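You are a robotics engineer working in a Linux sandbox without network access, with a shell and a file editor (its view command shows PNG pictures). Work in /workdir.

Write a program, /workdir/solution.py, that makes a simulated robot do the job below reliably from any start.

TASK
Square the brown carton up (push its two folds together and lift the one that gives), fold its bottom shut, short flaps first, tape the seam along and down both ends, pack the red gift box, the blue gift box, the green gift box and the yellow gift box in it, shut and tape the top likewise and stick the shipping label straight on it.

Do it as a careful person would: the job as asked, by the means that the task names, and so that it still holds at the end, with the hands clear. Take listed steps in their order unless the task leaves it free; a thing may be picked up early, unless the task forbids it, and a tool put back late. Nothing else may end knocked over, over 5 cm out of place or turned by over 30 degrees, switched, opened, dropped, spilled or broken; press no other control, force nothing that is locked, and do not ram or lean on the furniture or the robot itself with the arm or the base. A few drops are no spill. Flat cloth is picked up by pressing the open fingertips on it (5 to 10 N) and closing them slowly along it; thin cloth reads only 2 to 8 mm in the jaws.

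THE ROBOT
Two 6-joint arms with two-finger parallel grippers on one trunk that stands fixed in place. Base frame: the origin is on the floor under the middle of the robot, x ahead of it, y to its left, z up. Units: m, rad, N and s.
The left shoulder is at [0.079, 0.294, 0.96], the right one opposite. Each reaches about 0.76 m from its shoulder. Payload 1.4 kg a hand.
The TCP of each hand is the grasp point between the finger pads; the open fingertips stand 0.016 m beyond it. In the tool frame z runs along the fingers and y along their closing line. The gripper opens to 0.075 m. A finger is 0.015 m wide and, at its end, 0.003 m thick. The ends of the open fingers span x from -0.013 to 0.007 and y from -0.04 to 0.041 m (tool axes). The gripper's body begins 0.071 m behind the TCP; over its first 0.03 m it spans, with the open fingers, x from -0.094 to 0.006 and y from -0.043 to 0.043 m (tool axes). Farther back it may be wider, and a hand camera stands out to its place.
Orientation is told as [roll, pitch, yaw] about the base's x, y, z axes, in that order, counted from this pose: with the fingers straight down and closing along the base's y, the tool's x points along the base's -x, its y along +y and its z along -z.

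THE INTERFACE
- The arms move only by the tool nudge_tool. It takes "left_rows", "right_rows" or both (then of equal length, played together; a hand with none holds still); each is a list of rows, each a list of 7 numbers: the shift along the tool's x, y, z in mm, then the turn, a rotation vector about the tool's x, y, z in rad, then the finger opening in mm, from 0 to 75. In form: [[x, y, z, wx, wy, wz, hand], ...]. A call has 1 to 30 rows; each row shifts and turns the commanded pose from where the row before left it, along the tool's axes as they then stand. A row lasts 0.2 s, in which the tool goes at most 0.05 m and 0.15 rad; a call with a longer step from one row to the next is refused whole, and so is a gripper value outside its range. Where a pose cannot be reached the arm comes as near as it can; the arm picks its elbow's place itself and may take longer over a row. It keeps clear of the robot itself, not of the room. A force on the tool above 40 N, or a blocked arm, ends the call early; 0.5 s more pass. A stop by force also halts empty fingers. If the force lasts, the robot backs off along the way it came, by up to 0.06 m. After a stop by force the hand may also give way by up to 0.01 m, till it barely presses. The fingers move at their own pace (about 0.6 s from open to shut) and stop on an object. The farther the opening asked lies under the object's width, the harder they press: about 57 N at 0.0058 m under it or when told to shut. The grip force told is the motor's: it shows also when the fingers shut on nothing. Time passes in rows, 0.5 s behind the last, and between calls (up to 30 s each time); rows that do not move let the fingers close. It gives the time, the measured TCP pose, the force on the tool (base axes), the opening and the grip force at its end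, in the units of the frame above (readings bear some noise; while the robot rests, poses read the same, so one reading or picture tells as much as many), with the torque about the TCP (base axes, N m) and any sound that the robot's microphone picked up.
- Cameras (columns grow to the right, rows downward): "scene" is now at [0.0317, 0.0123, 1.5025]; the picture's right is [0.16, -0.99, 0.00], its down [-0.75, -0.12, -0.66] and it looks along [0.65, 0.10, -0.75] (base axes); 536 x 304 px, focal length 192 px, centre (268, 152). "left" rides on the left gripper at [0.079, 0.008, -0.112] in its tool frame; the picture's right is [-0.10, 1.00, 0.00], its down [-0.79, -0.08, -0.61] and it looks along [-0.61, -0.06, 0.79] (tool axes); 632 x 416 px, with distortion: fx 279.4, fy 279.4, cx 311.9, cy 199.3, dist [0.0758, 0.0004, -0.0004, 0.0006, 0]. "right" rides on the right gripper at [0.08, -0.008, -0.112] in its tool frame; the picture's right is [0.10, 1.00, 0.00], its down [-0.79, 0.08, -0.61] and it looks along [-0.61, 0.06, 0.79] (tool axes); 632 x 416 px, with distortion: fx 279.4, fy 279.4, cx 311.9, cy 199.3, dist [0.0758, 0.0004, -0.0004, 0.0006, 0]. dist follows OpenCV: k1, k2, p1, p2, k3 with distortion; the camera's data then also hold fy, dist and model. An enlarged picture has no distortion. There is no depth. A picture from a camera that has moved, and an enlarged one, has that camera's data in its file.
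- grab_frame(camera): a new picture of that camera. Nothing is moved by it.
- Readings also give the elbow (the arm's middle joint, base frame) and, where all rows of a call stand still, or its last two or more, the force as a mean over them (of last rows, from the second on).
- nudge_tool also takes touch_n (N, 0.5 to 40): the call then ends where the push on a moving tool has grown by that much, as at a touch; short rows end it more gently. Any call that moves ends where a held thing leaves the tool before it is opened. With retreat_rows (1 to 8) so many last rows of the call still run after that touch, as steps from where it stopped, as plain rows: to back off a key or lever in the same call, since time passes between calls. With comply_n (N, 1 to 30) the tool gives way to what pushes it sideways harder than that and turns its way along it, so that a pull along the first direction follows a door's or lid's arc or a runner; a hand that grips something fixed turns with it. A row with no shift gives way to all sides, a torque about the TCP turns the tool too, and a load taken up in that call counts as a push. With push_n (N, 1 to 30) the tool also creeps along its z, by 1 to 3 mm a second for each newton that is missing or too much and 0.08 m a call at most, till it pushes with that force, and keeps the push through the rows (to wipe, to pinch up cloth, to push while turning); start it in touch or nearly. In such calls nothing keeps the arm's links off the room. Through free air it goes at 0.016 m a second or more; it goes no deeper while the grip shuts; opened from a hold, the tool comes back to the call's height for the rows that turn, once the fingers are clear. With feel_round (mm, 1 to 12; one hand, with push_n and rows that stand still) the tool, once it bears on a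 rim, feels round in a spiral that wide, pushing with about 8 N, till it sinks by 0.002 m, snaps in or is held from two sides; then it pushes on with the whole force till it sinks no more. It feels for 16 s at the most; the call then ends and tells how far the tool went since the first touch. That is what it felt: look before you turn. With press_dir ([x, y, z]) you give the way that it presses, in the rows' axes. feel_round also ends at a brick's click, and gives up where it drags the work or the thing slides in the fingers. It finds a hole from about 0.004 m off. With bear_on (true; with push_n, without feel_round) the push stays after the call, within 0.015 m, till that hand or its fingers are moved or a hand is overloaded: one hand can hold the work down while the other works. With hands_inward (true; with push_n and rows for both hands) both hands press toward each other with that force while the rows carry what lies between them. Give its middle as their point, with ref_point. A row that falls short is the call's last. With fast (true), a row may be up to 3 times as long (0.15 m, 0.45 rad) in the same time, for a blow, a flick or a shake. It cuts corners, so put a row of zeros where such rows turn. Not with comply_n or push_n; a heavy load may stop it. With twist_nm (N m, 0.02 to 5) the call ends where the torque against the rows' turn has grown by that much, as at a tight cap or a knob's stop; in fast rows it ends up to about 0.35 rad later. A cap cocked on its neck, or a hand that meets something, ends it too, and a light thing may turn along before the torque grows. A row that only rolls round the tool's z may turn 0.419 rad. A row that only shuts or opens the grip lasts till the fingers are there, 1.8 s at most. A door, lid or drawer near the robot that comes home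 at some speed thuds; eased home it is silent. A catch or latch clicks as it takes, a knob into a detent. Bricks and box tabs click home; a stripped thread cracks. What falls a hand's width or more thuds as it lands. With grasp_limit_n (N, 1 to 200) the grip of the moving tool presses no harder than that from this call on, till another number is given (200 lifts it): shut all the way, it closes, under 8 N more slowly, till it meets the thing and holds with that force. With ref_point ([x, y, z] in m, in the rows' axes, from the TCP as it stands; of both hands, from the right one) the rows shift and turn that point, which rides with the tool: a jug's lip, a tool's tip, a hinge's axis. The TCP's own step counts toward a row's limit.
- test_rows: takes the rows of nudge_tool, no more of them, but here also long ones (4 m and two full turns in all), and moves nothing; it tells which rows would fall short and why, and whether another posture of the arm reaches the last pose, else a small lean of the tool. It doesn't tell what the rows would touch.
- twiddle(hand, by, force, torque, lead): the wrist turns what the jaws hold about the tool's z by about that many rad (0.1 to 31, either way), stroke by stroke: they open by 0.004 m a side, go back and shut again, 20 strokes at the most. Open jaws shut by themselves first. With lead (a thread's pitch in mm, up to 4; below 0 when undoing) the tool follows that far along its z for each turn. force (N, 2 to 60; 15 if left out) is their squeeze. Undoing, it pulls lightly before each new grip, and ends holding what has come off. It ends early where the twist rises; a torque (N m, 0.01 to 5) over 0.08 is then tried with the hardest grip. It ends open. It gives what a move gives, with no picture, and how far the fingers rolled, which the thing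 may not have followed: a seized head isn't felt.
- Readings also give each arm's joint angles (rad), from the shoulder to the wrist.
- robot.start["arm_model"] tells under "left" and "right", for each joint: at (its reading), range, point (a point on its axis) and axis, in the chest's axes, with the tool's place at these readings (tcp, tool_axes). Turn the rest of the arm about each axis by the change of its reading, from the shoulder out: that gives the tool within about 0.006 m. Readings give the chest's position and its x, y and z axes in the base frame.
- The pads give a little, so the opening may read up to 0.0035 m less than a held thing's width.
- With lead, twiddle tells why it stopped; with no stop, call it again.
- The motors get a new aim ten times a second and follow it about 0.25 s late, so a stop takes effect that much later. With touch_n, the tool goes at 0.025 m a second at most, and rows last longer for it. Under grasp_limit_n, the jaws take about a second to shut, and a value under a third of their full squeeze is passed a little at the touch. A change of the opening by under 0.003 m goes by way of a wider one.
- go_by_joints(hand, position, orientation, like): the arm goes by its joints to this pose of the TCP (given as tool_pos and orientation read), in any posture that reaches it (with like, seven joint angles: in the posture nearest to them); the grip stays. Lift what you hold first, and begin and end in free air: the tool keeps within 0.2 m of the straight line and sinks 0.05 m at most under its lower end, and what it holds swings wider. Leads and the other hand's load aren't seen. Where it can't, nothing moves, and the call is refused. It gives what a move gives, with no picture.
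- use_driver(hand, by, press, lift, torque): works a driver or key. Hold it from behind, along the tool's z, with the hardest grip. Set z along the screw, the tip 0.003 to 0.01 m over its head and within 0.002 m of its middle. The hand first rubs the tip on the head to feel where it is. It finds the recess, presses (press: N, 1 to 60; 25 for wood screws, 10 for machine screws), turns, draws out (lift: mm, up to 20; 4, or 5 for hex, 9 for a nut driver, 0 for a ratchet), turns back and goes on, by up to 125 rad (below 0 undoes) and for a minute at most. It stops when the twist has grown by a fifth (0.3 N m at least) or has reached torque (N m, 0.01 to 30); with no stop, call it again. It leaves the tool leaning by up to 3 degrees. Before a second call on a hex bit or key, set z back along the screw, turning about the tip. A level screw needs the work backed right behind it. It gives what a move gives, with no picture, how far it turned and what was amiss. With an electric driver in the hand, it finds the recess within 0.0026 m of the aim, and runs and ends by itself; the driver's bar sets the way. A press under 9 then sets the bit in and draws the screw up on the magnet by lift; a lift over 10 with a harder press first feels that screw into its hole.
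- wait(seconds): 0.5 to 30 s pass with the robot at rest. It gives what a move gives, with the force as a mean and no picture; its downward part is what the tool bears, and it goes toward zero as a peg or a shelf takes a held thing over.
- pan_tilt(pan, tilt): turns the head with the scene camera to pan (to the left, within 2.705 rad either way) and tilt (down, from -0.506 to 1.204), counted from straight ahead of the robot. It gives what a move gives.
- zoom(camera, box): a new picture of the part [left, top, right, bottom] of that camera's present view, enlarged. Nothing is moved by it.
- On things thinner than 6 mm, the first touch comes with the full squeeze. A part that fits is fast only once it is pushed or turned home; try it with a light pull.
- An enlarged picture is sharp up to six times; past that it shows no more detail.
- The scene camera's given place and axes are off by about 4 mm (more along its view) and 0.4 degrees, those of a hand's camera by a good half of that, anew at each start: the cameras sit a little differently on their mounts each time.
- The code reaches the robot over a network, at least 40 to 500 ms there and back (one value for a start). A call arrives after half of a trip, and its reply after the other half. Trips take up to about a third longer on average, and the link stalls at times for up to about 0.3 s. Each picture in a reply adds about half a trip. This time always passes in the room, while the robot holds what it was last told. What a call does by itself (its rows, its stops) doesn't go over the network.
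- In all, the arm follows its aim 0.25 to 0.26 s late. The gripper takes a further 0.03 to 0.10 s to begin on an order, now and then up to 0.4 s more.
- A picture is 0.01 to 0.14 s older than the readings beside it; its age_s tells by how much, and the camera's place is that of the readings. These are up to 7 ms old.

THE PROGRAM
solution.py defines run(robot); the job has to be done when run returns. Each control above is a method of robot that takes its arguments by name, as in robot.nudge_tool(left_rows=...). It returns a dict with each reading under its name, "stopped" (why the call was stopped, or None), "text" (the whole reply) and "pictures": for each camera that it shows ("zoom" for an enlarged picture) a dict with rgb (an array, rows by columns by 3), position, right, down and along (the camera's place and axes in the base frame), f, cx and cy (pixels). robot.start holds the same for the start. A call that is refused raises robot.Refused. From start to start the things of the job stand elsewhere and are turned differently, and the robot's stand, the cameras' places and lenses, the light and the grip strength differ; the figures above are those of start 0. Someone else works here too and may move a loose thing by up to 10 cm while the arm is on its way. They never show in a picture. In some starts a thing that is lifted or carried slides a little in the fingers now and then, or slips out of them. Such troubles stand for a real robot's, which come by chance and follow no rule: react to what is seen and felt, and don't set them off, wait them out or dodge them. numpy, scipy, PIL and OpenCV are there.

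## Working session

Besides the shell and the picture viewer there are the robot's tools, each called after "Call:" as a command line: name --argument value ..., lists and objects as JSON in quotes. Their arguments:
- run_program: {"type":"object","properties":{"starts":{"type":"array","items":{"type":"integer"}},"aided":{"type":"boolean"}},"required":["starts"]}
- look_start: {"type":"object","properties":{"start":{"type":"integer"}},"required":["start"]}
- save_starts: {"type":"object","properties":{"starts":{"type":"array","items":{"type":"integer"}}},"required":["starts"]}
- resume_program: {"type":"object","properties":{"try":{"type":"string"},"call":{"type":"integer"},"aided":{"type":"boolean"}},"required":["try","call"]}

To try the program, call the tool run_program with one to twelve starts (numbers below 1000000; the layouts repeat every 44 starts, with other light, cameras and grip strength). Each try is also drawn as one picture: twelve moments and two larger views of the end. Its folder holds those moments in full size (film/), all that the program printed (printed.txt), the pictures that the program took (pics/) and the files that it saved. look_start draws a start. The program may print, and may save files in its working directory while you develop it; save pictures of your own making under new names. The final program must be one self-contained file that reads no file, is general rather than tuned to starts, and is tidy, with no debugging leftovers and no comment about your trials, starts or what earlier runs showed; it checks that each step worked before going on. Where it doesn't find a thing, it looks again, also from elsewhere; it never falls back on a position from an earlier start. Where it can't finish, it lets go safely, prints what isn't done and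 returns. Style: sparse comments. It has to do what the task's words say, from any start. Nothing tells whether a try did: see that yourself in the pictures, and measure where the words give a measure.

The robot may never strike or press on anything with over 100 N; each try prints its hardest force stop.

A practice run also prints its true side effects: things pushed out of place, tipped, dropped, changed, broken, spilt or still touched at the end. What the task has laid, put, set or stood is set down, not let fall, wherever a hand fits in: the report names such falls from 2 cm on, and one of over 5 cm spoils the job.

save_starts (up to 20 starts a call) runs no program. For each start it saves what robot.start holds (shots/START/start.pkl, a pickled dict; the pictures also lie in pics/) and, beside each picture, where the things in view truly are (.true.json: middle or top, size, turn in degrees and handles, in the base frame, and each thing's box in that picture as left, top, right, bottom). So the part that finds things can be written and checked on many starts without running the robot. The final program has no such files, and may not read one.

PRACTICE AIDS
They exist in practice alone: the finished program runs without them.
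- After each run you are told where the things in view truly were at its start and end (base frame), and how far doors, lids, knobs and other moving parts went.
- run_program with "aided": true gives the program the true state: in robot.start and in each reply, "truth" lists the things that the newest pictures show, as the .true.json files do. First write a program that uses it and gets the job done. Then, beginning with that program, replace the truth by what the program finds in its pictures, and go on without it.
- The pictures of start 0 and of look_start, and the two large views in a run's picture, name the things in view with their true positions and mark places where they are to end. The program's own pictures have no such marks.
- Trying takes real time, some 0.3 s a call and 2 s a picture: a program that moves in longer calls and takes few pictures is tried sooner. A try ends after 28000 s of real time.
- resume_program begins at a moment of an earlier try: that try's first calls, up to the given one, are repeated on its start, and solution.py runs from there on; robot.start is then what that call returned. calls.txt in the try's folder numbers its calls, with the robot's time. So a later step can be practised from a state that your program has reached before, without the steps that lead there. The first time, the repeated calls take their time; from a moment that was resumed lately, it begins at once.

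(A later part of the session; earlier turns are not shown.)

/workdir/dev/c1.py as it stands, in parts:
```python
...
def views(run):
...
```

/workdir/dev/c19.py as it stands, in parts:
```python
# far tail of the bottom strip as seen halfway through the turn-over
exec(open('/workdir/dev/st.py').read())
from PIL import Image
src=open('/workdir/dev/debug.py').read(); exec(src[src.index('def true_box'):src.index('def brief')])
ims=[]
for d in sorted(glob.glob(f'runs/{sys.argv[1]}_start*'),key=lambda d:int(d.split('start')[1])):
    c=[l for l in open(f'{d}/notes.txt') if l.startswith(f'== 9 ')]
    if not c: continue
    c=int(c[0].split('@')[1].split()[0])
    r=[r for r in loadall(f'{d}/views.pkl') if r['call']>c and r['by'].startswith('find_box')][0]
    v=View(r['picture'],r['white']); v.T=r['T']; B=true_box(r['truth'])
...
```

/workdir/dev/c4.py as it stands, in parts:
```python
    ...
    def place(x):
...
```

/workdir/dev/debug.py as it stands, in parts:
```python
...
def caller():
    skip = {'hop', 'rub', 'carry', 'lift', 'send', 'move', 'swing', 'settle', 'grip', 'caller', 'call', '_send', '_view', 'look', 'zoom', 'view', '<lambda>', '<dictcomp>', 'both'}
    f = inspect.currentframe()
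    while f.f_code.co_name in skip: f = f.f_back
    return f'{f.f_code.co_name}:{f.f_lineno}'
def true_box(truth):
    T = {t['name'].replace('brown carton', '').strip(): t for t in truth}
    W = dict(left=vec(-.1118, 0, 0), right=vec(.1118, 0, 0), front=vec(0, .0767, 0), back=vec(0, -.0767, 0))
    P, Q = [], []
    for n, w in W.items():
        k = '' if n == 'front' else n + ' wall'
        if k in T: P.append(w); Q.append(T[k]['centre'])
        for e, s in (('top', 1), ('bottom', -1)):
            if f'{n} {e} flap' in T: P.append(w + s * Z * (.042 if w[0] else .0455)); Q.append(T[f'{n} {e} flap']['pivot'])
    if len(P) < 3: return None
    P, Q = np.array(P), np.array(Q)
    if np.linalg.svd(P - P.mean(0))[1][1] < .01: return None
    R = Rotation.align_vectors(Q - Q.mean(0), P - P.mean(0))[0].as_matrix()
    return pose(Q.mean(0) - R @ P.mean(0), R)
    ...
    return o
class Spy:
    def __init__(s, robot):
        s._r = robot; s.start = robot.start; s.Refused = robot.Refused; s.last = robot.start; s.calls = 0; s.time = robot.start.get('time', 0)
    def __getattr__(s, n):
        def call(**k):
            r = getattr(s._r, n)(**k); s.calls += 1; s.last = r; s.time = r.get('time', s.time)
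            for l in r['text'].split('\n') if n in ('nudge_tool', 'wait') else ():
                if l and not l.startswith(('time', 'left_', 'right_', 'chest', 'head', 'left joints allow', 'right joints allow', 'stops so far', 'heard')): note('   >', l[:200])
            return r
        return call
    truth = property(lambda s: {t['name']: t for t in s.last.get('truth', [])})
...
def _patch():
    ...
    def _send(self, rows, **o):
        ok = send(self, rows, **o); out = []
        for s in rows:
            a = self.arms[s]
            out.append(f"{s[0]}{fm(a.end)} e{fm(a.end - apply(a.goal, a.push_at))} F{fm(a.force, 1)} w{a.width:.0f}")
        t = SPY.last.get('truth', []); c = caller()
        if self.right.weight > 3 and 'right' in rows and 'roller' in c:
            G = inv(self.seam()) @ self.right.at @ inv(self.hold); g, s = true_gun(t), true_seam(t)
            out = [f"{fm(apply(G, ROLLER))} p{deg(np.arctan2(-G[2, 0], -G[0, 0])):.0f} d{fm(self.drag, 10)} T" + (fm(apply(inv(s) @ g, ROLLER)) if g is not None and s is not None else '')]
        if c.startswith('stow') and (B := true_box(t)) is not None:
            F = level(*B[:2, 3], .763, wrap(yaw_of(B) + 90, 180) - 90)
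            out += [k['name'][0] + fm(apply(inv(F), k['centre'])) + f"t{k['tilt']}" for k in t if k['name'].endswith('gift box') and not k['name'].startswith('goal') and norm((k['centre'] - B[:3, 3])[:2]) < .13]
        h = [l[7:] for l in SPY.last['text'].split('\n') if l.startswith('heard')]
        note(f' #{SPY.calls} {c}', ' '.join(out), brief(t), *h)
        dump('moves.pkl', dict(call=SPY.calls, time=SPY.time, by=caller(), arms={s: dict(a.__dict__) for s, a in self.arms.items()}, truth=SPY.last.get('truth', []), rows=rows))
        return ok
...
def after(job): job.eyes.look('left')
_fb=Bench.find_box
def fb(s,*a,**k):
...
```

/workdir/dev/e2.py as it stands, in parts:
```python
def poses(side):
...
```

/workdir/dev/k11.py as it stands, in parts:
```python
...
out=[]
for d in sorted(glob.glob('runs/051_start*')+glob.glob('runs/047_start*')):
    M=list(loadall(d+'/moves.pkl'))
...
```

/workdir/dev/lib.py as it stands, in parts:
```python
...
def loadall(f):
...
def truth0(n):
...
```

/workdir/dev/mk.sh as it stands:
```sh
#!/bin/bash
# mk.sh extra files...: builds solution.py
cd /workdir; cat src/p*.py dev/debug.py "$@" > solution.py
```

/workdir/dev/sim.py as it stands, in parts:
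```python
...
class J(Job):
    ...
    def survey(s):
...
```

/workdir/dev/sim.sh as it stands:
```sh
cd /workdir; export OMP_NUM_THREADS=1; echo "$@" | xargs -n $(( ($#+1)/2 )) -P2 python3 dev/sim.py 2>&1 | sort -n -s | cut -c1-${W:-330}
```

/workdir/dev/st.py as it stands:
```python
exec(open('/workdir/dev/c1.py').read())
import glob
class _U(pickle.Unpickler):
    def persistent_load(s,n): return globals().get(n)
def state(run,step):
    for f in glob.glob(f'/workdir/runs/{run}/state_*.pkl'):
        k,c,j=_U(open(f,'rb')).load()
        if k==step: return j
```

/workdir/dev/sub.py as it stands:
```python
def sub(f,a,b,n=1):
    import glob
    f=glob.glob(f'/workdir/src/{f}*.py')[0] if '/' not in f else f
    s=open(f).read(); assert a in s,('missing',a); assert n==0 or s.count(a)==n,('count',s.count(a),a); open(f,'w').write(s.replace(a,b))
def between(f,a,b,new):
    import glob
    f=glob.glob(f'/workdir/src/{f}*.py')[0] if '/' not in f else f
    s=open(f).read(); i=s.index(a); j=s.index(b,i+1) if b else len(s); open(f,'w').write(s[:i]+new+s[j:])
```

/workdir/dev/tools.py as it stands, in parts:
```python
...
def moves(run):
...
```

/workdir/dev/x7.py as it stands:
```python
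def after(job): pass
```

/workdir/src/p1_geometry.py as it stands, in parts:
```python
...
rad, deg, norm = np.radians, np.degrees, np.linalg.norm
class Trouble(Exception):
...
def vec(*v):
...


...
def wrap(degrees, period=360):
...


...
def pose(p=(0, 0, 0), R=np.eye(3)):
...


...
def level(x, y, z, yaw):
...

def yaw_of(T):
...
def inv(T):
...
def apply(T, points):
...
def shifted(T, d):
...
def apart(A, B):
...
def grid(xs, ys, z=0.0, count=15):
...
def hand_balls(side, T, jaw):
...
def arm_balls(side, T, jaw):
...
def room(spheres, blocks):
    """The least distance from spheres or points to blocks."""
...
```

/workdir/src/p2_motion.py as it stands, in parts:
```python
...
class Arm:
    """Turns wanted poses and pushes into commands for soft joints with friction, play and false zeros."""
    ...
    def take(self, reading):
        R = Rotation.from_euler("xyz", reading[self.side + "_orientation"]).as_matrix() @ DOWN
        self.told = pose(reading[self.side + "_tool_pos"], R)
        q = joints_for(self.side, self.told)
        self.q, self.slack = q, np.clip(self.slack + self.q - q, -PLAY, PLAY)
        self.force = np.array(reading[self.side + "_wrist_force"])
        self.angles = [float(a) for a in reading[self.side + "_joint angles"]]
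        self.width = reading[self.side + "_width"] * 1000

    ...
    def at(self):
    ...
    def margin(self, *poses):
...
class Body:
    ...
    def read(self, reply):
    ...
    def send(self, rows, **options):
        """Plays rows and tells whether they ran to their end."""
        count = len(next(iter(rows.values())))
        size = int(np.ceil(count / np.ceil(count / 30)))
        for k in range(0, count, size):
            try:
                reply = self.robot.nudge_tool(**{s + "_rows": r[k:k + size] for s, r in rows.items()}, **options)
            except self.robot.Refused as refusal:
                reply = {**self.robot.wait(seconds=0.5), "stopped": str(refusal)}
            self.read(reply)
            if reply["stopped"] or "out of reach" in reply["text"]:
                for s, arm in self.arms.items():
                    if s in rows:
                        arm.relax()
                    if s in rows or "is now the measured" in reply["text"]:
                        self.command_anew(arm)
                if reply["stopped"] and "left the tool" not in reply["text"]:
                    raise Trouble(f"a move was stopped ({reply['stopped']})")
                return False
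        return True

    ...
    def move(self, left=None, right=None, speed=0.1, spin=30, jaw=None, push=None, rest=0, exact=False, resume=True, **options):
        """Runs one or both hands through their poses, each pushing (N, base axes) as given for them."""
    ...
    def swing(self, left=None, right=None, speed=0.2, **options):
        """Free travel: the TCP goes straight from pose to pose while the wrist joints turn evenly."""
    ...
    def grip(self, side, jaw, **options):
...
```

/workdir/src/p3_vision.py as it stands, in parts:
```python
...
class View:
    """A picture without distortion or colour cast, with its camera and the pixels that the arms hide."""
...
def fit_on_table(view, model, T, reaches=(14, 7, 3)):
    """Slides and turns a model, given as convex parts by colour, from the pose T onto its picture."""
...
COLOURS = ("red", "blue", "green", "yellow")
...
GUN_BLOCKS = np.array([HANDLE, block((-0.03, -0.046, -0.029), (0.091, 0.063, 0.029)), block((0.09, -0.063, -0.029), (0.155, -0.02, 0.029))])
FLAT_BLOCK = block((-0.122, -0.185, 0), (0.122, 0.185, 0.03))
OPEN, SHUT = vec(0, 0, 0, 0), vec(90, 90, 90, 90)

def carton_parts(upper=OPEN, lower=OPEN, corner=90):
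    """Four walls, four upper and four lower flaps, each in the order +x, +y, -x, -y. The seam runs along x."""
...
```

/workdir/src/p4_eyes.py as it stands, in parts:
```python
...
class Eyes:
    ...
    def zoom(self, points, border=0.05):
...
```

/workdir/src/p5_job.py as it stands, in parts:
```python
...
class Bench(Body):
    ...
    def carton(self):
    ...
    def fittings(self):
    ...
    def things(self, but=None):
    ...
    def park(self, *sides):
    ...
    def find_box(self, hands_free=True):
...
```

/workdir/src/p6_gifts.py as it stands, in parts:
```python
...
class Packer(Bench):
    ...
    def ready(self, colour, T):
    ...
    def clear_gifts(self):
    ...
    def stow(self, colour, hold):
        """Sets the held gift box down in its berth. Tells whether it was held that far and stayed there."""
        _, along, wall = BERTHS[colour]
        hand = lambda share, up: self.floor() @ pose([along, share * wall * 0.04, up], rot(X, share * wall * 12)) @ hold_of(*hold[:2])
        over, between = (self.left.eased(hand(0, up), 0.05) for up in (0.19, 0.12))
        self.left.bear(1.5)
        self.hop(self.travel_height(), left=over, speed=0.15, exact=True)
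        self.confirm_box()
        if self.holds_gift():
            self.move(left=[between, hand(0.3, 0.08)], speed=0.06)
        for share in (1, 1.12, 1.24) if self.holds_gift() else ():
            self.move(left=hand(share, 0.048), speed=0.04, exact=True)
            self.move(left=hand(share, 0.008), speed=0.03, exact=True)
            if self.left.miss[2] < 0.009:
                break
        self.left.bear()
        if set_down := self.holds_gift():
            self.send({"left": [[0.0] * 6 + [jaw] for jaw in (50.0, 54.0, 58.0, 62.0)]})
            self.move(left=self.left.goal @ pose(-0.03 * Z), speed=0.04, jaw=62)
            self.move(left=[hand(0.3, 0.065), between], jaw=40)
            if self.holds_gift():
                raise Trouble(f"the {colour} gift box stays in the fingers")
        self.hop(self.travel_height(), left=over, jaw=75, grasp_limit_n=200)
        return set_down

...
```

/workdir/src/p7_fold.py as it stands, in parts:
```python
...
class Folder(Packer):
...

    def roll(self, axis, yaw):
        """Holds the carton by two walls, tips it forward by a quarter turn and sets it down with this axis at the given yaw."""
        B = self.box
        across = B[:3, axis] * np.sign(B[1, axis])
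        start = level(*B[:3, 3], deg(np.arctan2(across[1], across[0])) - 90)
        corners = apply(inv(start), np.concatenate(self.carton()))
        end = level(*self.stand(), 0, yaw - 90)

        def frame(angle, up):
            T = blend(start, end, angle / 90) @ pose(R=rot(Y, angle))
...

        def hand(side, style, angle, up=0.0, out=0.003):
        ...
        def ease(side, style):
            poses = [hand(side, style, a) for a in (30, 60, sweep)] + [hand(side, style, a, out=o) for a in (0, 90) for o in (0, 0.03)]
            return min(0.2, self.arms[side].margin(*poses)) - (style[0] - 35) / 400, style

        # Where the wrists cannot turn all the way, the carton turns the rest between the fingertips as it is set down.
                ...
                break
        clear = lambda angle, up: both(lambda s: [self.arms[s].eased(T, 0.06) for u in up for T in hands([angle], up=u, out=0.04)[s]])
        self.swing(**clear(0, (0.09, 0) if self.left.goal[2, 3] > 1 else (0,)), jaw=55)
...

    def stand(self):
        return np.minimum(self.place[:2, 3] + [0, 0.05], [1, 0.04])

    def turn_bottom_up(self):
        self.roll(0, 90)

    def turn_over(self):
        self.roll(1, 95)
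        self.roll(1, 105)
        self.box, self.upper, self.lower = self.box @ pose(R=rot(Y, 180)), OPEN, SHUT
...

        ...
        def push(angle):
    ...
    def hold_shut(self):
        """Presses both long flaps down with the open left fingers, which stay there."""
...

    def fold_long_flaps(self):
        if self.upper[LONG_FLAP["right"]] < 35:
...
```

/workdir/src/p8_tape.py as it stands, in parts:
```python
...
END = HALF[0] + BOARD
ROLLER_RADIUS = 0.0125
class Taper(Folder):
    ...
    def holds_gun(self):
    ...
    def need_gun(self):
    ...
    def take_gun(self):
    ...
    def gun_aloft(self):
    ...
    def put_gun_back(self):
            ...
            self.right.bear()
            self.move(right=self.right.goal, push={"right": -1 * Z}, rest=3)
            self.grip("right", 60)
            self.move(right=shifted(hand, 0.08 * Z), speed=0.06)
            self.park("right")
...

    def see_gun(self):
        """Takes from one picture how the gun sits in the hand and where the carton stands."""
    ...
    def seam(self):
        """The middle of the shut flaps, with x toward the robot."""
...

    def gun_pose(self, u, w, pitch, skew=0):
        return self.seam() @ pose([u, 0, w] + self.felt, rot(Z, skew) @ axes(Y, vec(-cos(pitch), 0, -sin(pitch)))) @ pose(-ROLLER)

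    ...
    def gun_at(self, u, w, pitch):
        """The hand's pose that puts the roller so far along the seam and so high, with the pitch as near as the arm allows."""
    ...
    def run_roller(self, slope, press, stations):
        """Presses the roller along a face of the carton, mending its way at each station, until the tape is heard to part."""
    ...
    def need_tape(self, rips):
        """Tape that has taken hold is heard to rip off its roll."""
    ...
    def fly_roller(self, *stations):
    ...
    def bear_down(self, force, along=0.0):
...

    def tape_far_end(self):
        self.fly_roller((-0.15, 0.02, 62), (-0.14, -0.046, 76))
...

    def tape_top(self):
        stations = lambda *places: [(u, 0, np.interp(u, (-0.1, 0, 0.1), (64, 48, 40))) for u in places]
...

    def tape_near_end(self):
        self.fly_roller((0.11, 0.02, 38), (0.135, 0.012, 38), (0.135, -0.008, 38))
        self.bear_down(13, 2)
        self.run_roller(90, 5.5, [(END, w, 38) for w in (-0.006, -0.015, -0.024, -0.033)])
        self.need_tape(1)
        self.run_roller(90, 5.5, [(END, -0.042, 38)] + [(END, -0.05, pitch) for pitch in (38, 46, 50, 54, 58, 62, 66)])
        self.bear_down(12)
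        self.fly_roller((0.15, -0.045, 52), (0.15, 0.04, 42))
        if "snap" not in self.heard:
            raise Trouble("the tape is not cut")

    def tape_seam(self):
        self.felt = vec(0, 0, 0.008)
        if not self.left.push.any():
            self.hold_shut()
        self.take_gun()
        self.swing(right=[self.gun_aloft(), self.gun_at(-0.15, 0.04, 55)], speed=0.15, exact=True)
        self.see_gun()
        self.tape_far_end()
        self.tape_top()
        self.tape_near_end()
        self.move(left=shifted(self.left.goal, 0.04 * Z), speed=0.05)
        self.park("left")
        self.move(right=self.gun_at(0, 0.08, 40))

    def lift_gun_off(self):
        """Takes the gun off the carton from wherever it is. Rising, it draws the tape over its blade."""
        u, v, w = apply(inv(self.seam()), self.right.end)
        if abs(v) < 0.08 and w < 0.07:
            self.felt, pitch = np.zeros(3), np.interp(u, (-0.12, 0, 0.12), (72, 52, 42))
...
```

View /tmp/a.png

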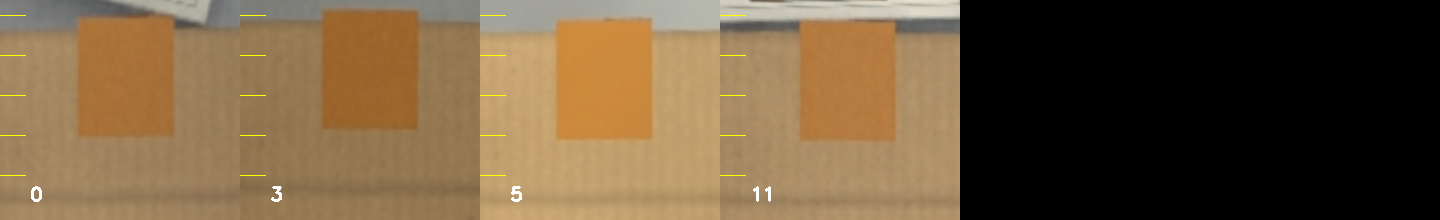

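```bash
cd /workdir; python3 - <<'E'
exec(open('dev/sub.py').read())
between('p8_tape','    def tape_far_end(self):','    def tape_top(self):','''    def inch(self, step):
        """A small step up or down that keeps the roller in line and, if it presses, on its wall."""
        arm, R = self.right, self.seam()[:3, :3]
        self.need_gun()
        arm.goal = shifted(arm.goal, R @ vec(0.7 * arm.push.any() * arm.miss @ R[:, 0], -0.3 * self.roller()[1], step))
        self.move(right=arm.goal, push={"right": arm.push})

    def inch_to(self, w):
        for _ in range(14):
            if abs(way := w - self.roller()[2]) < 0.004:
                return
            self.inch(np.clip(0.8 * way, -0.008, 0.008))

    def press_tail(self, end, w):
        """Presses the roller on an end wall and inches it down until tape is heard to pay out near the wall's middle."""
        arm, out = self.right, end * self.seam()[:3, 0]
        self.inch_to(w)
        self.bear_down(13, 2.3 * end)
        on_wall = shifted(arm.goal, (END + ROLLER_RADIUS - end * self.roller()[0]) * out)
        self.move(right=[on_wall, on_wall], speed=0.02, rest=1, push={"right": [-1.5 * out, -5.5 * out]})
        for _ in range(24):
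            w, known = self.roller()[2], len(self.heard)
            if w > 0.006:
                raise Trouble("the roller has slipped over the carton's edge")
            if w < -0.048 or "snap" in self.heard:
                break
            self.inch(-0.003 if w < -0.02 else -0.005)
            if "rip" in self.heard[known:] and (w + self.roller()[2]) / 2 < -0.027:
                break
        self.felt = vec(self.roller()[0] - end * (END + ROLLER_RADIUS), 0, 0)
        return self.roller()[2]

    def tape_far_end(self):
        self.fly_roller((-0.15, 0.02, 62), (-0.14, -0.024, 76))
        self.heard = ""
        lowest = self.press_tail(-1, -0.022)
        self.heard = ""
        self.inch_to(lowest + 0.032)
        self.need_tape(1)
        on_wall, self.felt = self.right.at, vec(self.felt[0], 0, 0.008)
        self.bear_down(10)
        self.fly_roller((-0.128, 0.008, 75), (-0.13, 0.025, 70))
        self.see_gun()
        self.felt[0] = np.clip(apply(inv(self.seam()) @ on_wall, self.right.push_at)[0] + END + ROLLER_RADIUS - 0.006, -0.008, 0.008)

''')
between('p8_tape','    def tape_near_end(self):','    def lift_gun_off(self):','''    def tape_near_end(self):
        self.fly_roller((0.11, 0.02, 38), (0.135, 0.012, 38), (0.135, -0.008, 38))
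        self.need_tape(1)
        lowest = self.press_tail(1, -0.014)
        self.run_roller(90, 5.5, [(END, lowest + 0.003, pitch) for pitch in range(42, 67, 4)])
        self.bear_down(12)
        self.fly_roller((0.15, -0.04, 52), (0.15, 0.04, 42))
        if "snap" not in self.heard or "rip" not in self.heard:
            raise Trouble("the tape is not pressed on and cut at the near end")

    def tape_seam(self):
        self.felt = vec(0, 0, 0.008)
        if not self.left.push.any():
            self.shut_again()
        for _ in range(3):
            if not self.holds_gun():
                self.take_gun()
                self.swing(right=self.gun_aloft(), speed=0.15)
        self.need_gun()
        self.swing(right=self.gun_at(-0.15, 0.04, 55), speed=0.15, exact=True)
        self.see_gun()
        self.tape_far_end()
        self.tape_top()
        self.tape_near_end()
        self.move(left=shifted(self.left.goal, 0.04 * Z), speed=0.05)
        self.park("left")
        self.move(right=self.gun_at(0, 0.08, 40))

''')
sub('p8_tape',"u, v, w = apply(inv(self.seam()), self.right.end)","u, v, w = self.roller()")
sub('p8_tape',"    def gun_pose(self","""    def roller(self):
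        return apply(inv(self.seam()), self.right.end)

    def gun_pose(self""")
sub('p7_fold',"    def fold_long_flaps(self):",'''    def shut_again(self):
        """Long flaps that no tape holds yet spring up when they are let go."""
        view = self.eyes.zoom(np.concatenate(self.carton()), 0.08)
        self.upper = max(SHUT, SPRUNG, key=lambda upper: fit_on_table(view, {"card": carton_parts(upper, self.lower)}, self.box, (30, 16, 8, 4))[1])
        self.find_box()
        if self.upper.min() < 90:
            self.fold_long_flaps()
        else:
            self.hold_shut()

    def fold_long_flaps(self):''')
sub('p3_vision',"OPEN, SHUT = vec(0, 0, 0, 0), vec(90, 90, 90, 90)","OPEN, SPRUNG, SHUT = vec(0, 0, 0, 0), vec(89, 52, 89, 52), vec(90, 90, 90, 90)")
sub('p2_motion','''            if reply["stopped"] or "out of reach" in reply["text"]:
''','''            if reply["stopped"] or "out of reach" in reply["text"]:
                meant = "left the tool" in reply["text"] or "blocked" in reply["text"] and all(self.arms[s].push.any() for s in rows)
''')
sub('p2_motion','''if reply["stopped"] and "left the tool" not in reply["text"]:''','''if reply["stopped"] and not meant:''')
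E
cat > /tmp/t.py <<'E'
exec(open('/workdir/dev/st.py').read())
src=open('/workdir/dev/debug.py').read(); exec(src[src.index('def true_box'):src.index('class Spy')]); fm=lambda v,k=1000:''
for d in sorted(glob.glob('runs/051_start*')):
    N=open(d+'/notes.txt').read(); at=lambda k:int(N.split(f'== {k} ')[1].split('@')[1].split()[0]) if f'== {k} ' in N else 9999
    o=[]
    for r in loadall(d+'/views.pkl'):
        if r['by'].startswith('find_box') and (at(7)<r['call']<at(9) or r['call']>at(18)):
            j=state(d[5:],7 if r['call']<at(9) else 18); B=true_box(r['truth'])
            if B is not None: j.box=level(*B[:2,3],j.box[2,3],yaw_of(j.box))
            v=View(r['picture'],r['white']); v.T=r['T']
            fl=[t['now'] for t in r['truth'] if ('front' in t['name'] or 'back' in t['name']) and ('bottom' if r['call']<at(9) else 'top') in t['name']]
            o.append('%.2f/%.2f'%tuple(fit_on_table(v, {"card": carton_parts(u, j.lower)}, j.box, (30, 16, 8, 4))[1] for u in (SHUT,SPRUNG))+str([round(f) for f in fl]))
    print(d[14:],*o)
E
python3 /tmp/t.py
```

```text
0 0.78/0.91[52] 0.75/0.89[53]
11 0.79/0.93[50] 0.79/0.91[52]
13
16 0.90/0.69[90, 90] 0.82/0.95[52] 0.80/0.94[53]
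17 0.91/0.73[90, 90] 0.82/0.95[53] 0.81/0.96[53]
18 0.80/0.94[] 0.79/0.92[]
2 0.89/0.80[] 0.90/0.79[]
3 0.78/0.86[52] 0.71/0.75[53]
4 0.77/0.88[] 0.76/0.89[]
5 0.79/0.94[53, 53] 0.71/0.83[53] 0.72/0.85[]
7 0.88/0.78[] 0.87/0.78[]
8 0.89/0.73[90, 90] 0.78/0.95[52] 0.74/0.89[53]
```

```bash
cd /workdir; python3 - <<'E'
exec(open('/workdir/dev/st.py').read())
last=None
for m in loadall('runs/051_start16/views.pkl'):
    g=[t for t in m['truth'] if t['name']=='red tape gun']
    if g and g[0]['centre'][2]<.775:
        c=np.array(g[0]['centre'])
        if last is None or norm(c-last)>.003: print(m['call'],m['by'],c,g[0]['yaw']); last=c
j=state('051_start16',3); print(j.place[:2,3],j.box[:3,3],j.home[:3,3])
E
grep "^==" runs/051_start16/notes.txt | cut -c1-60 | tr '\n' ';'; echo; grep -B6 -A3 "> stopped.*40 N\|> stopped.*force" runs/051_start8/notes.txt | sed 's/ B(.*\]//' | cut -c1-190; W=400 STOP=roll bash dev/sim.sh 16 13 11 2
```

```text
7 calibrate:942 [ 0.493 -0.259  0.769] 25.0
411 find_box:909 [ 0.498 -0.295  0.769] 27.0
588 find:879 [ 0.491 -0.298  0.769] 26.0
622 find:879 [ 0.5   -0.296  0.769] 26.0
656 find:879 [ 0.491 -0.298  0.769] 26.0
[0.4  0.09] [0.3984 0.1606 0.8185] [ 0.4906 -0.2622  0.769 ]
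== 0 find the things @0 0s;== 1 make room @67 103s;== 2 square the carton @127 217s;== 3 stand it bottom up @189 351s;== 4 fold the bottom's short flaps @199 375s;== 5 turn the bottom's seam toward the robot @212 409s;== 6 fold the bottom's long flaps @223 434s;== 7 tape the bottom @249 506s;== 8 put the tape gun back after the bottom @380 759s;== 9 turn the carton over @390 782s;== 10 turn it across @412 835s;== 11 pack the red gift box @423 861s;== 12 pack the blue gift box @443 900s;== 13 pack the green gift box @465 945s;== 14 pack the yellow gift box @486 988s;== 15 fold the top's short flaps @507 1029s;== 16 turn the top's seam toward the robot @520 1063s;== 17 fold the top's long flaps @531 1090s;== 18 tape the top @557 1162s;
== 8 put the tape gun back after the bottom @260 532s
 #261 put_gun_back:1455 r(568 -402 994) e(-0 3 -6) F(-3 2 -7) w22
 #262 put_gun_back:1456 r(576 -398 857) e(-8 1 -12) F(-1 -1 -3) w22
 #263 put_gun_back:1458 r(581 -399 781) e(-3 -1 -3) F(-1 -0 -3) w22
 #264 put_gun_back:1459 r(586 -401 778) e(2 -2 9) F(-1 -1 6) w22
 #265 put_gun_back:1461 r(398 -403 747) e(3 -2 5) F(-1 -1 9) w22
   > stopped in row 1 (right hand): the force on the tool passed its limit at 40 N (the readings are from after the stop); the commanded pose is now the measured one
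FAILED put the tape gun back after the bottom Trouble('a move was stopped (stopped in row 1 (right hand): the force on the tool passed its limit at 40 N (the readings are from after the stop
 #270 withdraw:1706 l(344 360 1167) e(-0 -1 0) F(0 -1 -1) w55
 #271 withdraw:1706 r(398 -407 745) e(1 -1 0) F(-0 -1 1) w58
2 [ 0.42 -0.  ] bgr [] [] 175s 66c cpu2  
11 [0.37 0.08] gbry [] [] 210s 83c cpu4  
13 [ 0.42 -0.07] ygr [] [] 184s 69c cpu2  
16 [0.39 0.09] ybrg [] [] 231s 96c cpu2  park:31/wall-116 raise_fold:48/rgun2
```

```bash
cd /workdir; python3 - <<'E'
exec(open('dev/sub.py').read())
sub('p8_tape','''            self.move(right=self.right.goal, push={"right": -1 * Z}, rest=3)
            self.grip("right", 60)
''','''            self.move(right=self.right.goal, exact=True)
            self.open_slowly("right", (26, 32, 40, 50, 60))
''')
sub('p6_gifts','''self.send({"left": [[0.0] * 6 + [jaw] for jaw in (50.0, 54.0, 58.0, 62.0)]})
            self.move(left=self.left.goal @ pose(-0.03 * Z), speed=0.04, jaw=62)''','''self.open_slowly("left", (50, 54, 58, 62))
            self.move(left=self.left.goal @ pose(-0.03 * Z), speed=0.04)''')
open('src/p2_motion.py','a').write('''
    def open_slowly(self, side, jaws):
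        self.arms[side].jaw = float(jaws[-1])
        self.send({side: [[0.0] * 6 + [float(jaw)] for jaw in jaws]})
''')
exec(open('/workdir/dev/st.py').read())
j=state('051_start16',9)
for m in loadall('runs/051_start16/moves.pkl'):
    if 390<m['call']<412:
        a=Arm.__new__(Arm); a.__dict__.update(m['arms']['right']); S=arm_balls('right',a.at,a.width)
        d=[room(b[None],apply(j.home,GUN_BLOCKS)) for b in S]; k=np.argmin(d)
        print(m['call'],m['by'],k,round(d[k]*1000),S[k],[t['centre'] for t in m['truth'] if t['name']=='red tape gun'])
print(j.stand(), apply(j.home,GUN_BLOCKS).max(1))
E
W=900 SKIP=clear bash dev/sim.sh 16 11
```

```text
392 roll:1250 10 73 [ 0.4288 -0.3101  0.874   0.016 ] [[0.49, -0.258, 0.769]]
393 roll:1251 10 78 [ 0.4217 -0.2862  0.8821  0.016 ] []
394 roll:1252 10 81 [ 0.4244 -0.2791  0.8876  0.016 ] []
395 roll:1253 10 80 [ 0.4505 -0.2054  0.8934  0.016 ] []
396 roll:1254 10 72 [ 0.4481 -0.2018  0.8859  0.016 ] []
397 roll:1255 10 65 [ 0.4412 -0.2049  0.8781  0.016 ] []
398 roll:1256 10 66 [ 0.4404 -0.2077  0.8799  0.016 ] []
399 roll:1257 10 64 [ 0.4385 -0.2404  0.8778  0.016 ] []
401 roll:1250 10 50 [ 0.4202 -0.2552  0.8564  0.016 ] []
402 roll:1251 10 49 [ 0.425  -0.2151  0.8616  0.016 ] []
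403 roll:1252 10 50 [ 0.4263 -0.2108  0.8626  0.016 ] []
404 roll:1253 10 -3 [ 0.4751 -0.1928  0.8091  0.016 ] []
405 roll:1254 10 -5 [ 0.4751 -0.1923  0.8066  0.016 ] []
406 roll:1255 10 -8 [ 0.4746 -0.1929  0.8029  0.016 ] []
407 roll:1256 10 -9 [ 0.4736 -0.1951  0.8036  0.016 ] []
408 roll:1257 10 -10 [ 0.4786 -0.2279  0.8038  0.016 ] []
410 park:875 57 283 [ 0.0786 -0.3074  0.96    0.048 ] [[0.498, -0.295, 0.769]]
[0.4  0.04] [[ 0.4818 -0.2787  0.7825]
 [ 0.5925 -0.1666  0.798 ]
 [ 0.6577 -0.2148  0.798 ]]
11 [0.37 0.08] by 320s 120c cpu4 tape: the tape does not take hold ['tape_seam:226', 'tape_far_end:181'] start_long_flap:235/arms11 press_tail:162/Gbox-8 inch:148/Gbox-11
16 [0.39 0.09] rbgy 394s 157c cpu4 tape: the tape does not take hold ['tape_seam:226', 'tape_far_end:181'] park:31/wall-116 raise_fold:48/rgun2 start_long_flap:235/arms11 press_tail:162/Gbox-8 inch:148/Gbox-11
```

```bash
cd /workdir; python3 - <<'E'
exec(open('dev/sub.py').read())
sub('p7_fold','''            return min(0.2, self.arms[side].margin(*poses)) - (style[0] - 35) / 400, style
''','''            free = room(np.concatenate([hand_balls(side, T, 55) for T in poses[3:]]), self.things())
            return min(0.2, self.arms[side].margin(*poses), 12 * free) - (style[0] - 35) / 400, style
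''')
E
cat dev/sim2.py
```

```text
J.see_gun=lambda s:(True,True)
def _tg(s): s.busy='gun'; return Job.take_gun(s)
J.take_gun=_tg
def _pg(s): Job.put_gun_back(s); s.busy=None
J.put_gun_back=_pg
_send=J.send
def _s2(s,rows,**o):
    r=s.robot; c=caller()
    if s.right.weight>1 and 'right' in rows:
        L=arm_balls('left',s.left.goal,s.left.width)
        for T in s.right.trace[::2]:
            g=T@inv(s.hold); B=apply(g,GUN_BLOCKS); P=np.concatenate([B.reshape(-1,3),B.mean(1)])
            chk={'Gtrunk':room(P,TRUNK)-.005,'Gleft':room(L,B)-.01,'Gtable':P[:,2].min()-TABLE+.003,'Gfit':room(P,s.fittings()[3:])-.005,'Gself':room(arm_balls('right',T,22)[-15:],B)-.01}
            if not c.startswith(('run_r','fly')): chk['Gbox']=room(P,s.carton())-.01
            for k,v in chk.items():
                if v<0 and v<r.bad.get((c,k),9): r.bad[c,k]=v
    s.heard+=' rip'*c.startswith('run_r')+' snap'*bool(c.startswith('run_r') and (s.right.goal@inv(s.hold))[2,0]<-sin(52) and s.right.goal[0,3]<.3)
    return _send(s,rows,**o)
J.send=_s2
J.spy=lambda *a:None
```

```bash
cd /workdir; sed -i "s/if not c.startswith(('run_r','fly'))/if not c.startswith(('run_r','fly','inch','press_t'))/; s/' rip'\*c.startswith('run_r')/' rip'*bool(c.startswith('run_r') or c.startswith('inch') and (s.roller()[2]<-.04 or s.roller()[2]>-.02))/" dev/sim2.py; echo "J.holds_gun=lambda s:s.right.jaw<15 and s.busy=='gun'" >> dev/sim2.py; sed -i 's/^        clear = lambda angle, up/        if "SHOW" in os.environ: print(sweep, {s:(round(float(a),2),b) for s,(a,b) in styles.items()})\n&/' src/p7_fold.py;  for n in 16 11 3; do SHOW=1 SKIP=clear python3 dev/sim.py $n | cut -c1-600; done; sed -i '/"SHOW" in os/d' src/p7_fold.py
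```

```text
78 {'left': (0.05, (58, 55)), 'right': (0.2, (35, 55))}
90 {'left': (0.16, (50, 60)), 'right': (0.2, (35, 70))}
90 {'left': (0.2, (35, 45)), 'right': (0.06, (50, 65))}
16 [0.39 0.09] rbgyrbgy 1078s 427c cpu10  park:31/wall-116 raise_fold:48/rgun2 start_long_flap:237/arms11 take_label:34/rfeeder-7 take_label:37/rfeeder3
66 {'left': (0.1, (58, 45)), 'right': (0.2, (35, 50))}
90 {'left': (0.16, (50, 55)), 'right': (0.2, (35, 70))}
90 {'left': (0.2, (35, 35)), 'right': (0.12, (35, 60))}
11 [0.37 0.08] byrbgy 1029s 398c cpu10  start_long_flap:237/arms11 inch:148/Gfit-3 take_label:34/rfeeder-8 take_label:37/rfeeder2
84 {'left': (0.2, (35, 55)), 'right': (0.11, (35, 60))}
90 {'left': (0.16, (50, 60)), 'right': (0.2, (35, 70))}
84 {'left': (0.2, (35, 55)), 'right': (0.06, (50, 65))}
3 [ 0.42 -0.07] rbgy 946s 361c cpu9  take_label:34/rfeeder-8 take_label:37/rfeeder2
```

```bash
cd /workdir; python3 - <<'E'
exec(open('dev/sub.py').read())
between('p7_fold',"    def stand(self):","    def turn_bottom_up","")
sub('p7_fold',"end = level(*self.stand(), 0, yaw - 90)","end = level(self.place[0, 3], min(self.place[1, 3] + 0.05, leftmost), 0, yaw - 90)")
sub('p7_fold',"def roll(self, axis, yaw):","def roll(self, axis, yaw, leftmost=0.04):")
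sub('p7_fold',"self.roll(1, 105)","self.roll(1, 105, 0.08)")
sub('p2_motion','''        self.force = np.array(reading[self.side + "_wrist_force"])
''','')
E
cat >> dev/debug.py <<'E'
_take = Arm.take
def _take2(s, r): _take(s, r); s.force = np.array(r[s.side + "_wrist_force"])
Arm.take = _take2
E
cat > dev/g2.py <<'E'
import sys; A=sys.argv[1:]; sys.argv=sys.argv[:1]
exec(open('/workdir/dev/sim.py').read())
def st(j): return ' '.join(f"{c[0]}({T[0,3]:.2f},{T[1,3]:.2f},{wrap(yaw_of(T),180):.0f}){'' if j.ready(c,T) else '!'}" for c,T in j.gifts.items())
def make(seed):
    global n
    n=seed%20; g=np.random.default_rng(seed)
    r=R(n); r.log=''; j=J(r); j.t=truth0(n); j.survey(); j.gifts={}
    P=grid((-.04,.04),(-.028,.028),count=5)
    for c in COLOURS:
        while 1:
            T=level(g.uniform(j.front+.05,min(j.front+.39,.71)),g.uniform(-.06,j.wall-.11),.756,g.uniform(-90,90))
            if room(apply(T,P),j.carton()+j.fittings())>.008 and all(apart(T,G)[0]>.1 for G in j.gifts.values()) and room(apply(T,P),j.things())>.015: break
        j.gifts[c]=T
    return j
if __name__=='__main__' and A:
  for seed in (range(int(A[0]),int(A[1])) if A[0]!='l' else map(int,A[1:])):
    j=make(seed); s0=st(j); e=''
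    try:
        j.clear_gifts(); s1=st(j)
        if '!' in s1:
            j.flat=j.place; j.clear_gifts(); print(seed,f'f{j.front:.2f} w{j.wall:.2f} p{j.place[1,3]:.2f}',s0,'->',s1,j.robot.log,'LATER OK' if '!' not in st(j) else '',flush=True)
    except Trouble as x: print(seed,x,[f"{f.name}:{f.lineno}" for f in traceback.extract_tb(x.__traceback__)[1:-1]],s0)
E
export OMP_NUM_THREADS=1; (timeout 500 python3 dev/g2.py 0 60 > /tmp/g_a.txt & timeout 500 python3 dev/g2.py 60 120 > /tmp/g_b.txt; wait); cat /tmp/g_a.txt /tmp/g_b.txt | cut -c1-250
```

```text
3 f0.35 w0.53 p-0.07 r(0.53,0.22,43)! b(0.68,0.22,-5)! g(0.69,0.04,23)! y(0.47,0.34,28) -> r(0.41,0.45,0) b(0.54,0.45,0) g(0.69,0.04,23)! y(0.47,0.34,28) rbGyg LATER OK
23 f0.35 w0.53 p-0.07 r(0.61,0.25,-67)! b(0.43,0.25,64)! g(0.52,0.20,33)! y(0.69,-0.05,59)! -> r(0.54,0.45,0) b(0.41,0.45,0) g(0.41,0.35,0) y(0.69,-0.05,59)! brg 
101 f0.29 w0.53 p-0.07 r(0.64,0.12,85)! b(0.42,0.33,33) g(0.63,0.34,30)! y(0.50,0.41,61)! -> r(0.64,0.12,85)! b(0.42,0.33,33) g(0.55,0.40,-60) y(0.35,0.46,0) ygRr LATER OK
105 f0.27 w0.51 p-0.06 r(0.54,0.39,-73) b(0.62,0.19,20)! g(0.42,0.19,42)! y(0.59,-0.05,70)! -> r(0.54,0.39,-73) b(0.35,0.33,0) g(0.33,0.43,0) y(0.57,-0.01,70)! gbY 
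106 f0.31 w0.49 p-0.07 r(0.70,-0.04,-68)! b(0.52,0.36,-65) g(0.38,0.22,-78)! y(0.54,0.24,-82)! -> r(0.70,-0.04,-68)! b(0.52,0.36,-65) g(0.37,0.31,0) y(0.37,0.41,0) yg 
```

```bash
cd /workdir; sed -i "s/and 'roller' in c:/and ('roller' in c or c.startswith(('inch', 'press_t'))):/; s/'hop', 'rub',/'hop', 'open_slowly', 'rub',/" dev/debug.py; bash dev/mk.sh dev/x7.py; python3 -c "import ast;ast.parse(open('solution.py').read())"; SKIP=clear W=400 bash dev/sim.sh 16 4
```

```text
4 [ 0.42 -0.07] rbgy 960s 369c cpu9  park:31/wall-25 take_label:34/rfeeder-8 take_label:37/rfeeder2
16 [0.39 0.09] rbgyrbgy 1079s 427c cpu10  park:31/wall-116 raise_fold:48/rgun2 start_long_flap:233/arms11 take_label:34/rfeeder-7 take_label:37/rfeeder3
```

Call:
run_program --starts '[4,13,16,17]' --aided true

```text
start 4: the program ran to its end; ended at 1253 s after 579 calls; force stops 0; side effects: none; picture: runs/052_start4/film.png
truly, at the start (base frame, m): brown carton middle [0.445, -0.197, 0.742], turned -109.0 degrees; red gift box middle [0.437, 0.113, 0.756], turned -172.0 degrees; brown carton inside top [0.408, -0.184, 0.818], turned -109.0 degrees; blue gift box middle [0.406, 0.006, 0.756], turned 114.0 degrees; green gift box middle [0.423, 0.337, 0.756], turned 25.0 degrees; yellow gift box middle [0.595, 0.099, 0.756], turned -36.0 degrees; shipping label middle [0.696, -0.387, 0.815], turned -76.0 degrees; brown carton left bottom flap middle [0.381, -0.137, 0.748], turned to 0.0 degrees (shut 90.0, open 0.0); brown carton front bottom flap middle [0.366, -0.169, 0.742], turned to 0.0 degrees (shut 90.0, open 0.0); brown carton left wall middle [0.457, -0.164, 0.748], turned to 2.0 degrees (shut 90.0, open 0.0); brown carton back bottom flap middle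 [0.316, -0.31, 0.751], turned to 0.0 degrees (shut 90.0, open 0.0); brown carton back wall middle [0.395, -0.338, 0.751], turned to 178.0 degrees (shut 90.0, open 0.0); brown carton left top flap middle [0.532, -0.191, 0.748], turned to 0.0 degrees (shut 90.0, open 0.0); brown carton front top flap middle [0.524, -0.225, 0.742], turned to 0.0 degrees (shut 90.0, open 0.0); brown carton back top flap middle [0.474, -0.366, 0.751], turned to 0.0 degrees (shut 90.0, open 0.0); red tape gun middle [0.44, -0.559, 0.769], turned -8.0 degrees
truly, at the end (base frame, m): brown carton middle [0.376, 0.073, 0.787], turned 21.0 degrees; yellow gift box middle [0.418, 0.041, 0.762], turned -68.0 degrees; shipping label middle [0.413, -0.025, 0.835], turned -70.0 degrees
truly, parts that move: brown carton left bottom flap turns from 90 (shut) to 0 (open) degrees: 0 at the start, 0 to 130.7 on the way, 89.7 at the end; brown carton front bottom flap turns from 90 (shut) to 0 (open) degrees: 0 at the start, -0.9 to 90.3 on the way, 90 at the end; brown carton left wall turns from 90 (shut) to 0 (open) degrees: 2 at the start, 2 to 135 on the way, 87.4 at the end; brown carton back bottom flap turns from 90 (shut) to 0 (open) degrees: 0 at the start, 0 to 90.3 on the way, 90 at the end; brown carton back wall turns from 90 (shut) to 0 (open) degrees: 178 at the start, 45 to 178 on the way, 92.6 at the end; brown carton left top flap turns from 90 (shut) to 0 (open) degrees: 0 at the start, -1.8 to 116.7 on the way, 89.7 at the end; brown carton front top flap turns from 90 (shut) to 0 (open) degrees: 0 at the start, -3 to 89.7 on the way, 89.7 at the end; brown carton back top flap turns from 90 (shut) to 0 (open) degrees: 0 at the start, -1.4 to 90.3 on the way, 89.9 at the end

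start 13: the program ran to its end; ended at 1304 s after 607 calls; force stops 0; side effects: none; picture: runs/052_start13/film.png
truly, at the start (base frame, m): brown carton middle [0.322, -0.05, 0.742], turned -84.0 degrees; red gift box middle [0.496, -0.046, 0.756], turned 135.0 degrees; brown carton inside top [0.282, -0.054, 0.818], turned -84.0 degrees; blue gift box middle [0.364, 0.355, 0.756], turned -178.0 degrees; green gift box middle [0.253, 0.146, 0.756], turned -178.0 degrees; yellow gift box middle [0.399, 0.221, 0.756], turned -74.0 degrees; shipping label middle [0.633, -0.345, 0.815], turned -125.0 degrees; brown carton left wall middle [0.318, -0.015, 0.748], turned to 2.0 degrees (shut 90.0, open 0.0); brown carton back wall middle [0.337, -0.199, 0.751], turned to 178.0 degrees (shut 90.0, open 0.0); brown carton front bottom flap middle [0.238, -0.058, 0.742], turned to 0.0 degrees (shut 90.0, open 0.0); brown carton left bottom flap middle [0.239, -0.023, 0.748], turned to 0.0 degrees (shut 90.0, open 0.0); brown carton back bottom flap middle [0.253, -0.207, 0.751], turned to 0.0 degrees (shut 90.0, open 0.0); brown carton front top flap middle [0.405, -0.042, 0.742], turned to 0.0 degrees (shut 90.0, open 0.0); brown carton left top flap middle [0.398, -0.007, 0.748], turned to 0.0 degrees (shut 90.0, open 0.0); brown carton back top flap middle [0.42, -0.191, 0.751], turned to 0.0 degrees (shut 90.0, open 0.0); leaflet middle [0.681, -0.019, 0.873], turned -85.0 degrees
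truly, at the end (base frame, m): brown carton middle [0.379, 0.077, 0.787], turned 22.0 degrees; yellow gift box middle [0.416, 0.047, 0.762], turned 113.0 degrees; shipping label middle [0.418, -0.016, 0.835], turned -69.0 degrees; red tape gun middle [0.366, -0.443, 0.769], turned 28.0 degrees
truly, parts that move: brown carton left wall turns from 90 (shut) to 0 (open) degrees: 2 at the start, 2 to 135 on the way, 92.2 at the end; brown carton back wall turns from 90 (shut) to 0 (open) degrees: 178 at the start, 45 to 178 on the way, 87.8 at the end; brown carton front bottom flap turns from 90 (shut) to 0 (open) degrees: 0 at the start, 0 to 90.3 on the way, 90 at the end; brown carton left bottom flap turns from 90 (shut) to 0 (open) degrees: 0 at the start, 0 to 131.3 on the way, 89.7 at the end; brown carton back bottom flap turns from 90 (shut) to 0 (open) degrees: 0 at the start, 0 to 90.3 on the way, 90 at the end; brown carton front top flap turns from 90 (shut) to 0 (open) degrees: 0 at the start, -2.1 to 90.3 on the way, 90.2 at the end; brown carton left top flap turns from 90 (shut) to 0 (open) degrees: 0 at the start, -2 to 119.4 on the way, 89.9 at the end; brown carton back top flap turns from 90 (shut) to 0 (open) degrees: 0 at the start, -1.6 to 90.3 on the way, 90.2 at the end

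start 16: the program ran to its end; ended at 779 s after 410 calls; force stops 1, the hardest at 40 N; side effects: none; picture: runs/052_start16/film.png
truly, at the start (base frame, m): brown carton middle [0.374, 0.057, 0.742], turned -14.0 degrees; red gift box middle [0.616, 0.304, 0.756], turned -86.0 degrees; brown carton inside top [0.364, 0.019, 0.818], turned -14.0 degrees; blue gift box middle [0.339, 0.305, 0.756], turned 81.0 degrees; green gift box middle [0.501, 0.222, 0.756], turned -14.0 degrees; yellow gift box middle [0.52, 0.392, 0.756], turned 78.0 degrees; shipping label middle [0.717, -0.185, 0.815], turned -100.0 degrees; brown carton left bottom flap middle [0.32, -0.011, 0.748], turned to 0.0 degrees (shut 90.0, open 0.0); brown carton front bottom flap middle [0.353, -0.024, 0.742], turned to 0.0 degrees (shut 90.0, open 0.0); brown carton left wall middle [0.34, 0.066, 0.748], turned to 2.0 degrees (shut 90.0, open 0.0); brown carton left top flap middle [0.36, 0.144, 0.748], turned to 0.0 degrees (shut 90.0, open 0.0); brown carton front top flap middle [0.395, 0.139, 0.742], turned to 0.0 degrees (shut 90.0, open 0.0); brown carton back bottom flap middle [0.499, -0.061, 0.751], turned to 0.0 degrees (shut 90.0, open 0.0); brown carton back wall middle [0.519, 0.02, 0.751], turned to 178.0 degrees (shut 90.0, open 0.0); brown carton back top flap middle [0.54, 0.101, 0.751], turned to 0.0 degrees (shut 90.0, open 0.0); red tape gun middle [0.493, -0.259, 0.769], turned 25.0 degrees
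truly, at the end (base frame, m): red gift box middle [0.534, 0.416, 0.756], turned -90.0 degrees; brown carton inside top [0.329, -0.052, 0.901], turned -179.0 degrees; blue gift box middle [0.533, 0.519, 0.756], turned 90.0 degrees; green gift box middle [0.38, 0.516, 0.756], turned -90.0 degrees; yellow gift box middle [0.292, 0.512, 0.756], turned 90.0 degrees; shipping label middle [0.717, -0.185, 0.815], turned -100.0 degrees; brown carton back bottom flap middle [0.336, -0.09, 0.907], turned to 90.2 degrees (shut 90.0, open 0.0); brown carton back wall middle [0.337, -0.128, 0.861], turned to 87.7 degrees (shut 90.0, open 0.0); brown carton left bottom flap middle [0.406, -0.052, 0.903], turned to 90.0 degrees (shut 90.0, open 0.0); brown carton right bottom flap middle [0.259, -0.051, 0.903], turned to 90.0 degrees (shut 90.0, open 0.0); brown carton front bottom flap middle [0.328, -0.013, 0.907], turned to 90.3 degrees (shut 90.0, open 0.0); brown carton right wall middle [0.22, -0.053, 0.861], turned to 92.3 degrees (shut 90.0, open 0.0); brown carton left wall middle [0.444, -0.05, 0.861], turned to 92.3 degrees (shut 90.0, open 0.0); red tape gun middle [0.49, -0.26, 0.769], turned 25.0 degrees
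truly, parts that move: brown carton left bottom flap turns from 90 (shut) to 0 (open) degrees: 0 at the start, 0 to 134.2 on the way, 90 at the end; brown carton front bottom flap turns from 90 (shut) to 0 (open) degrees: 0 at the start, -0.2 to 90.3 on the way, 90.3 at the end; brown carton left wall turns from 90 (shut) to 0 (open) degrees: 2 at the start, 2 to 135 on the way, 92.3 at the end; brown carton left top flap turns from 90 (shut) to 0 (open) degrees: 0 at the start, 0 to 0.4 on the way, 0.2 at the end; brown carton front top flap turns from 90 (shut) to 0 (open) degrees: 0 at the start, -10.6 to 5.5 on the way, -0.7 at the end; brown carton back bottom flap turns from 90 (shut) to 0 (open) degrees: 0 at the start, 0 to 90.3 on the way, 90.2 at the end; brown carton back wall turns from 90 (shut) to 0 (open) degrees: 178 at the start, 45 to 178 on the way, 87.7 at the end; brown carton back top flap turns from 90 (shut) to 0 (open) degrees: 0 at the start, -0.6 to 5.1 on the way, 2.4 at the end
Could not tape the bottom: the right hand cannot reach its work.
Could not tape the bottom: a move was stopped (stopped in row 4 (left hand): the force on the tool passed its limit at 40 N (the readings are from after the stop); the commanded pose is now the measured one).
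Could not tape the bottom: the right hand cannot reach its work.
GAVE UP at 7

start 17: the program ran to its end; ended at 1401 s after 737 calls; force stops 0; side effects: none; picture: runs/052_start17/film.png
truly, at the start (base frame, m): brown carton middle [0.419, -0.135, 0.742], turned -70.0 degrees; red gift box middle [0.566, 0.156, 0.756], turned -67.0 degrees; brown carton inside top [0.382, -0.148, 0.818], turned -70.0 degrees; blue gift box middle [0.446, 0.224, 0.756], turned 6.0 degrees; green gift box middle [0.331, 0.236, 0.756], turned -166.0 degrees; yellow gift box middle [0.432, 0.063, 0.756], turned -154.0 degrees; shipping label middle [0.645, -0.384, 0.815], turned -97.0 degrees; brown carton left bottom flap middle [0.332, -0.13, 0.748], turned to 0.0 degrees (shut 90.0, open 0.0); brown carton front bottom flap middle [0.341, -0.164, 0.742], turned to 0.0 degrees (shut 90.0, open 0.0); brown carton left wall middle [0.407, -0.102, 0.748], turned to 2.0 degrees (shut 90.0, open 0.0); brown carton back bottom flap middle [0.393, -0.304, 0.751], turned to 0.0 degrees (shut 90.0, open 0.0); brown carton back wall middle [0.472, -0.275, 0.751], turned to 178.0 degrees (shut 90.0, open 0.0); brown carton left top flap middle [0.482, -0.074, 0.748], turned to 0.0 degrees (shut 90.0, open 0.0); brown carton front top flap middle [0.498, -0.105, 0.742], turned to 0.0 degrees (shut 90.0, open 0.0); brown carton back top flap middle [0.55, -0.246, 0.751], turned to 0.0 degrees (shut 90.0, open 0.0)
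truly, at the end (base frame, m): brown carton middle [0.383, 0.07, 0.787], turned 22.0 degrees; blue gift box middle [0.345, 0.007, 0.763], turned -69.0 degrees; yellow gift box middle [0.421, 0.038, 0.762], turned 113.0 degrees; shipping label middle [0.421, -0.023, 0.835], turned -67.0 degrees
truly, parts that move: brown carton left bottom flap turns from 90 (shut) to 0 (open) degrees: 0 at the start, 0 to 134.6 on the way, 89.7 at the end; brown carton front bottom flap turns from 90 (shut) to 0 (open) degrees: 0 at the start, -0.2 to 90.3 on the way, 90 at the end; brown carton left wall turns from 90 (shut) to 0 (open) degrees: 2 at the start, 2 to 135 on the way, 90.3 at the end; brown carton back bottom flap turns from 90 (shut) to 0 (open) degrees: 0 at the start, 0 to 90.3 on the way, 90 at the end; brown carton back wall turns from 90 (shut) to 0 (open) degrees: 178 at the start, 45 to 178 on the way, 89.7 at the end; brown carton left top flap turns from 90 (shut) to 0 (open) degrees: 0 at the start, 0 to 119.6 on the way, 90 at the end; brown carton front top flap turns from 90 (shut) to 0 (open) degrees: 0 at the start, -2.7 to 90.3 on the way, 90.2 at the end; brown carton back top flap turns from 90 (shut) to 0 (open) degrees: 0 at the start, -2.5 to 90.3 on the way, 90.3 at the end
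Could not tape the top: the roller has slipped over the carton's edge.
```

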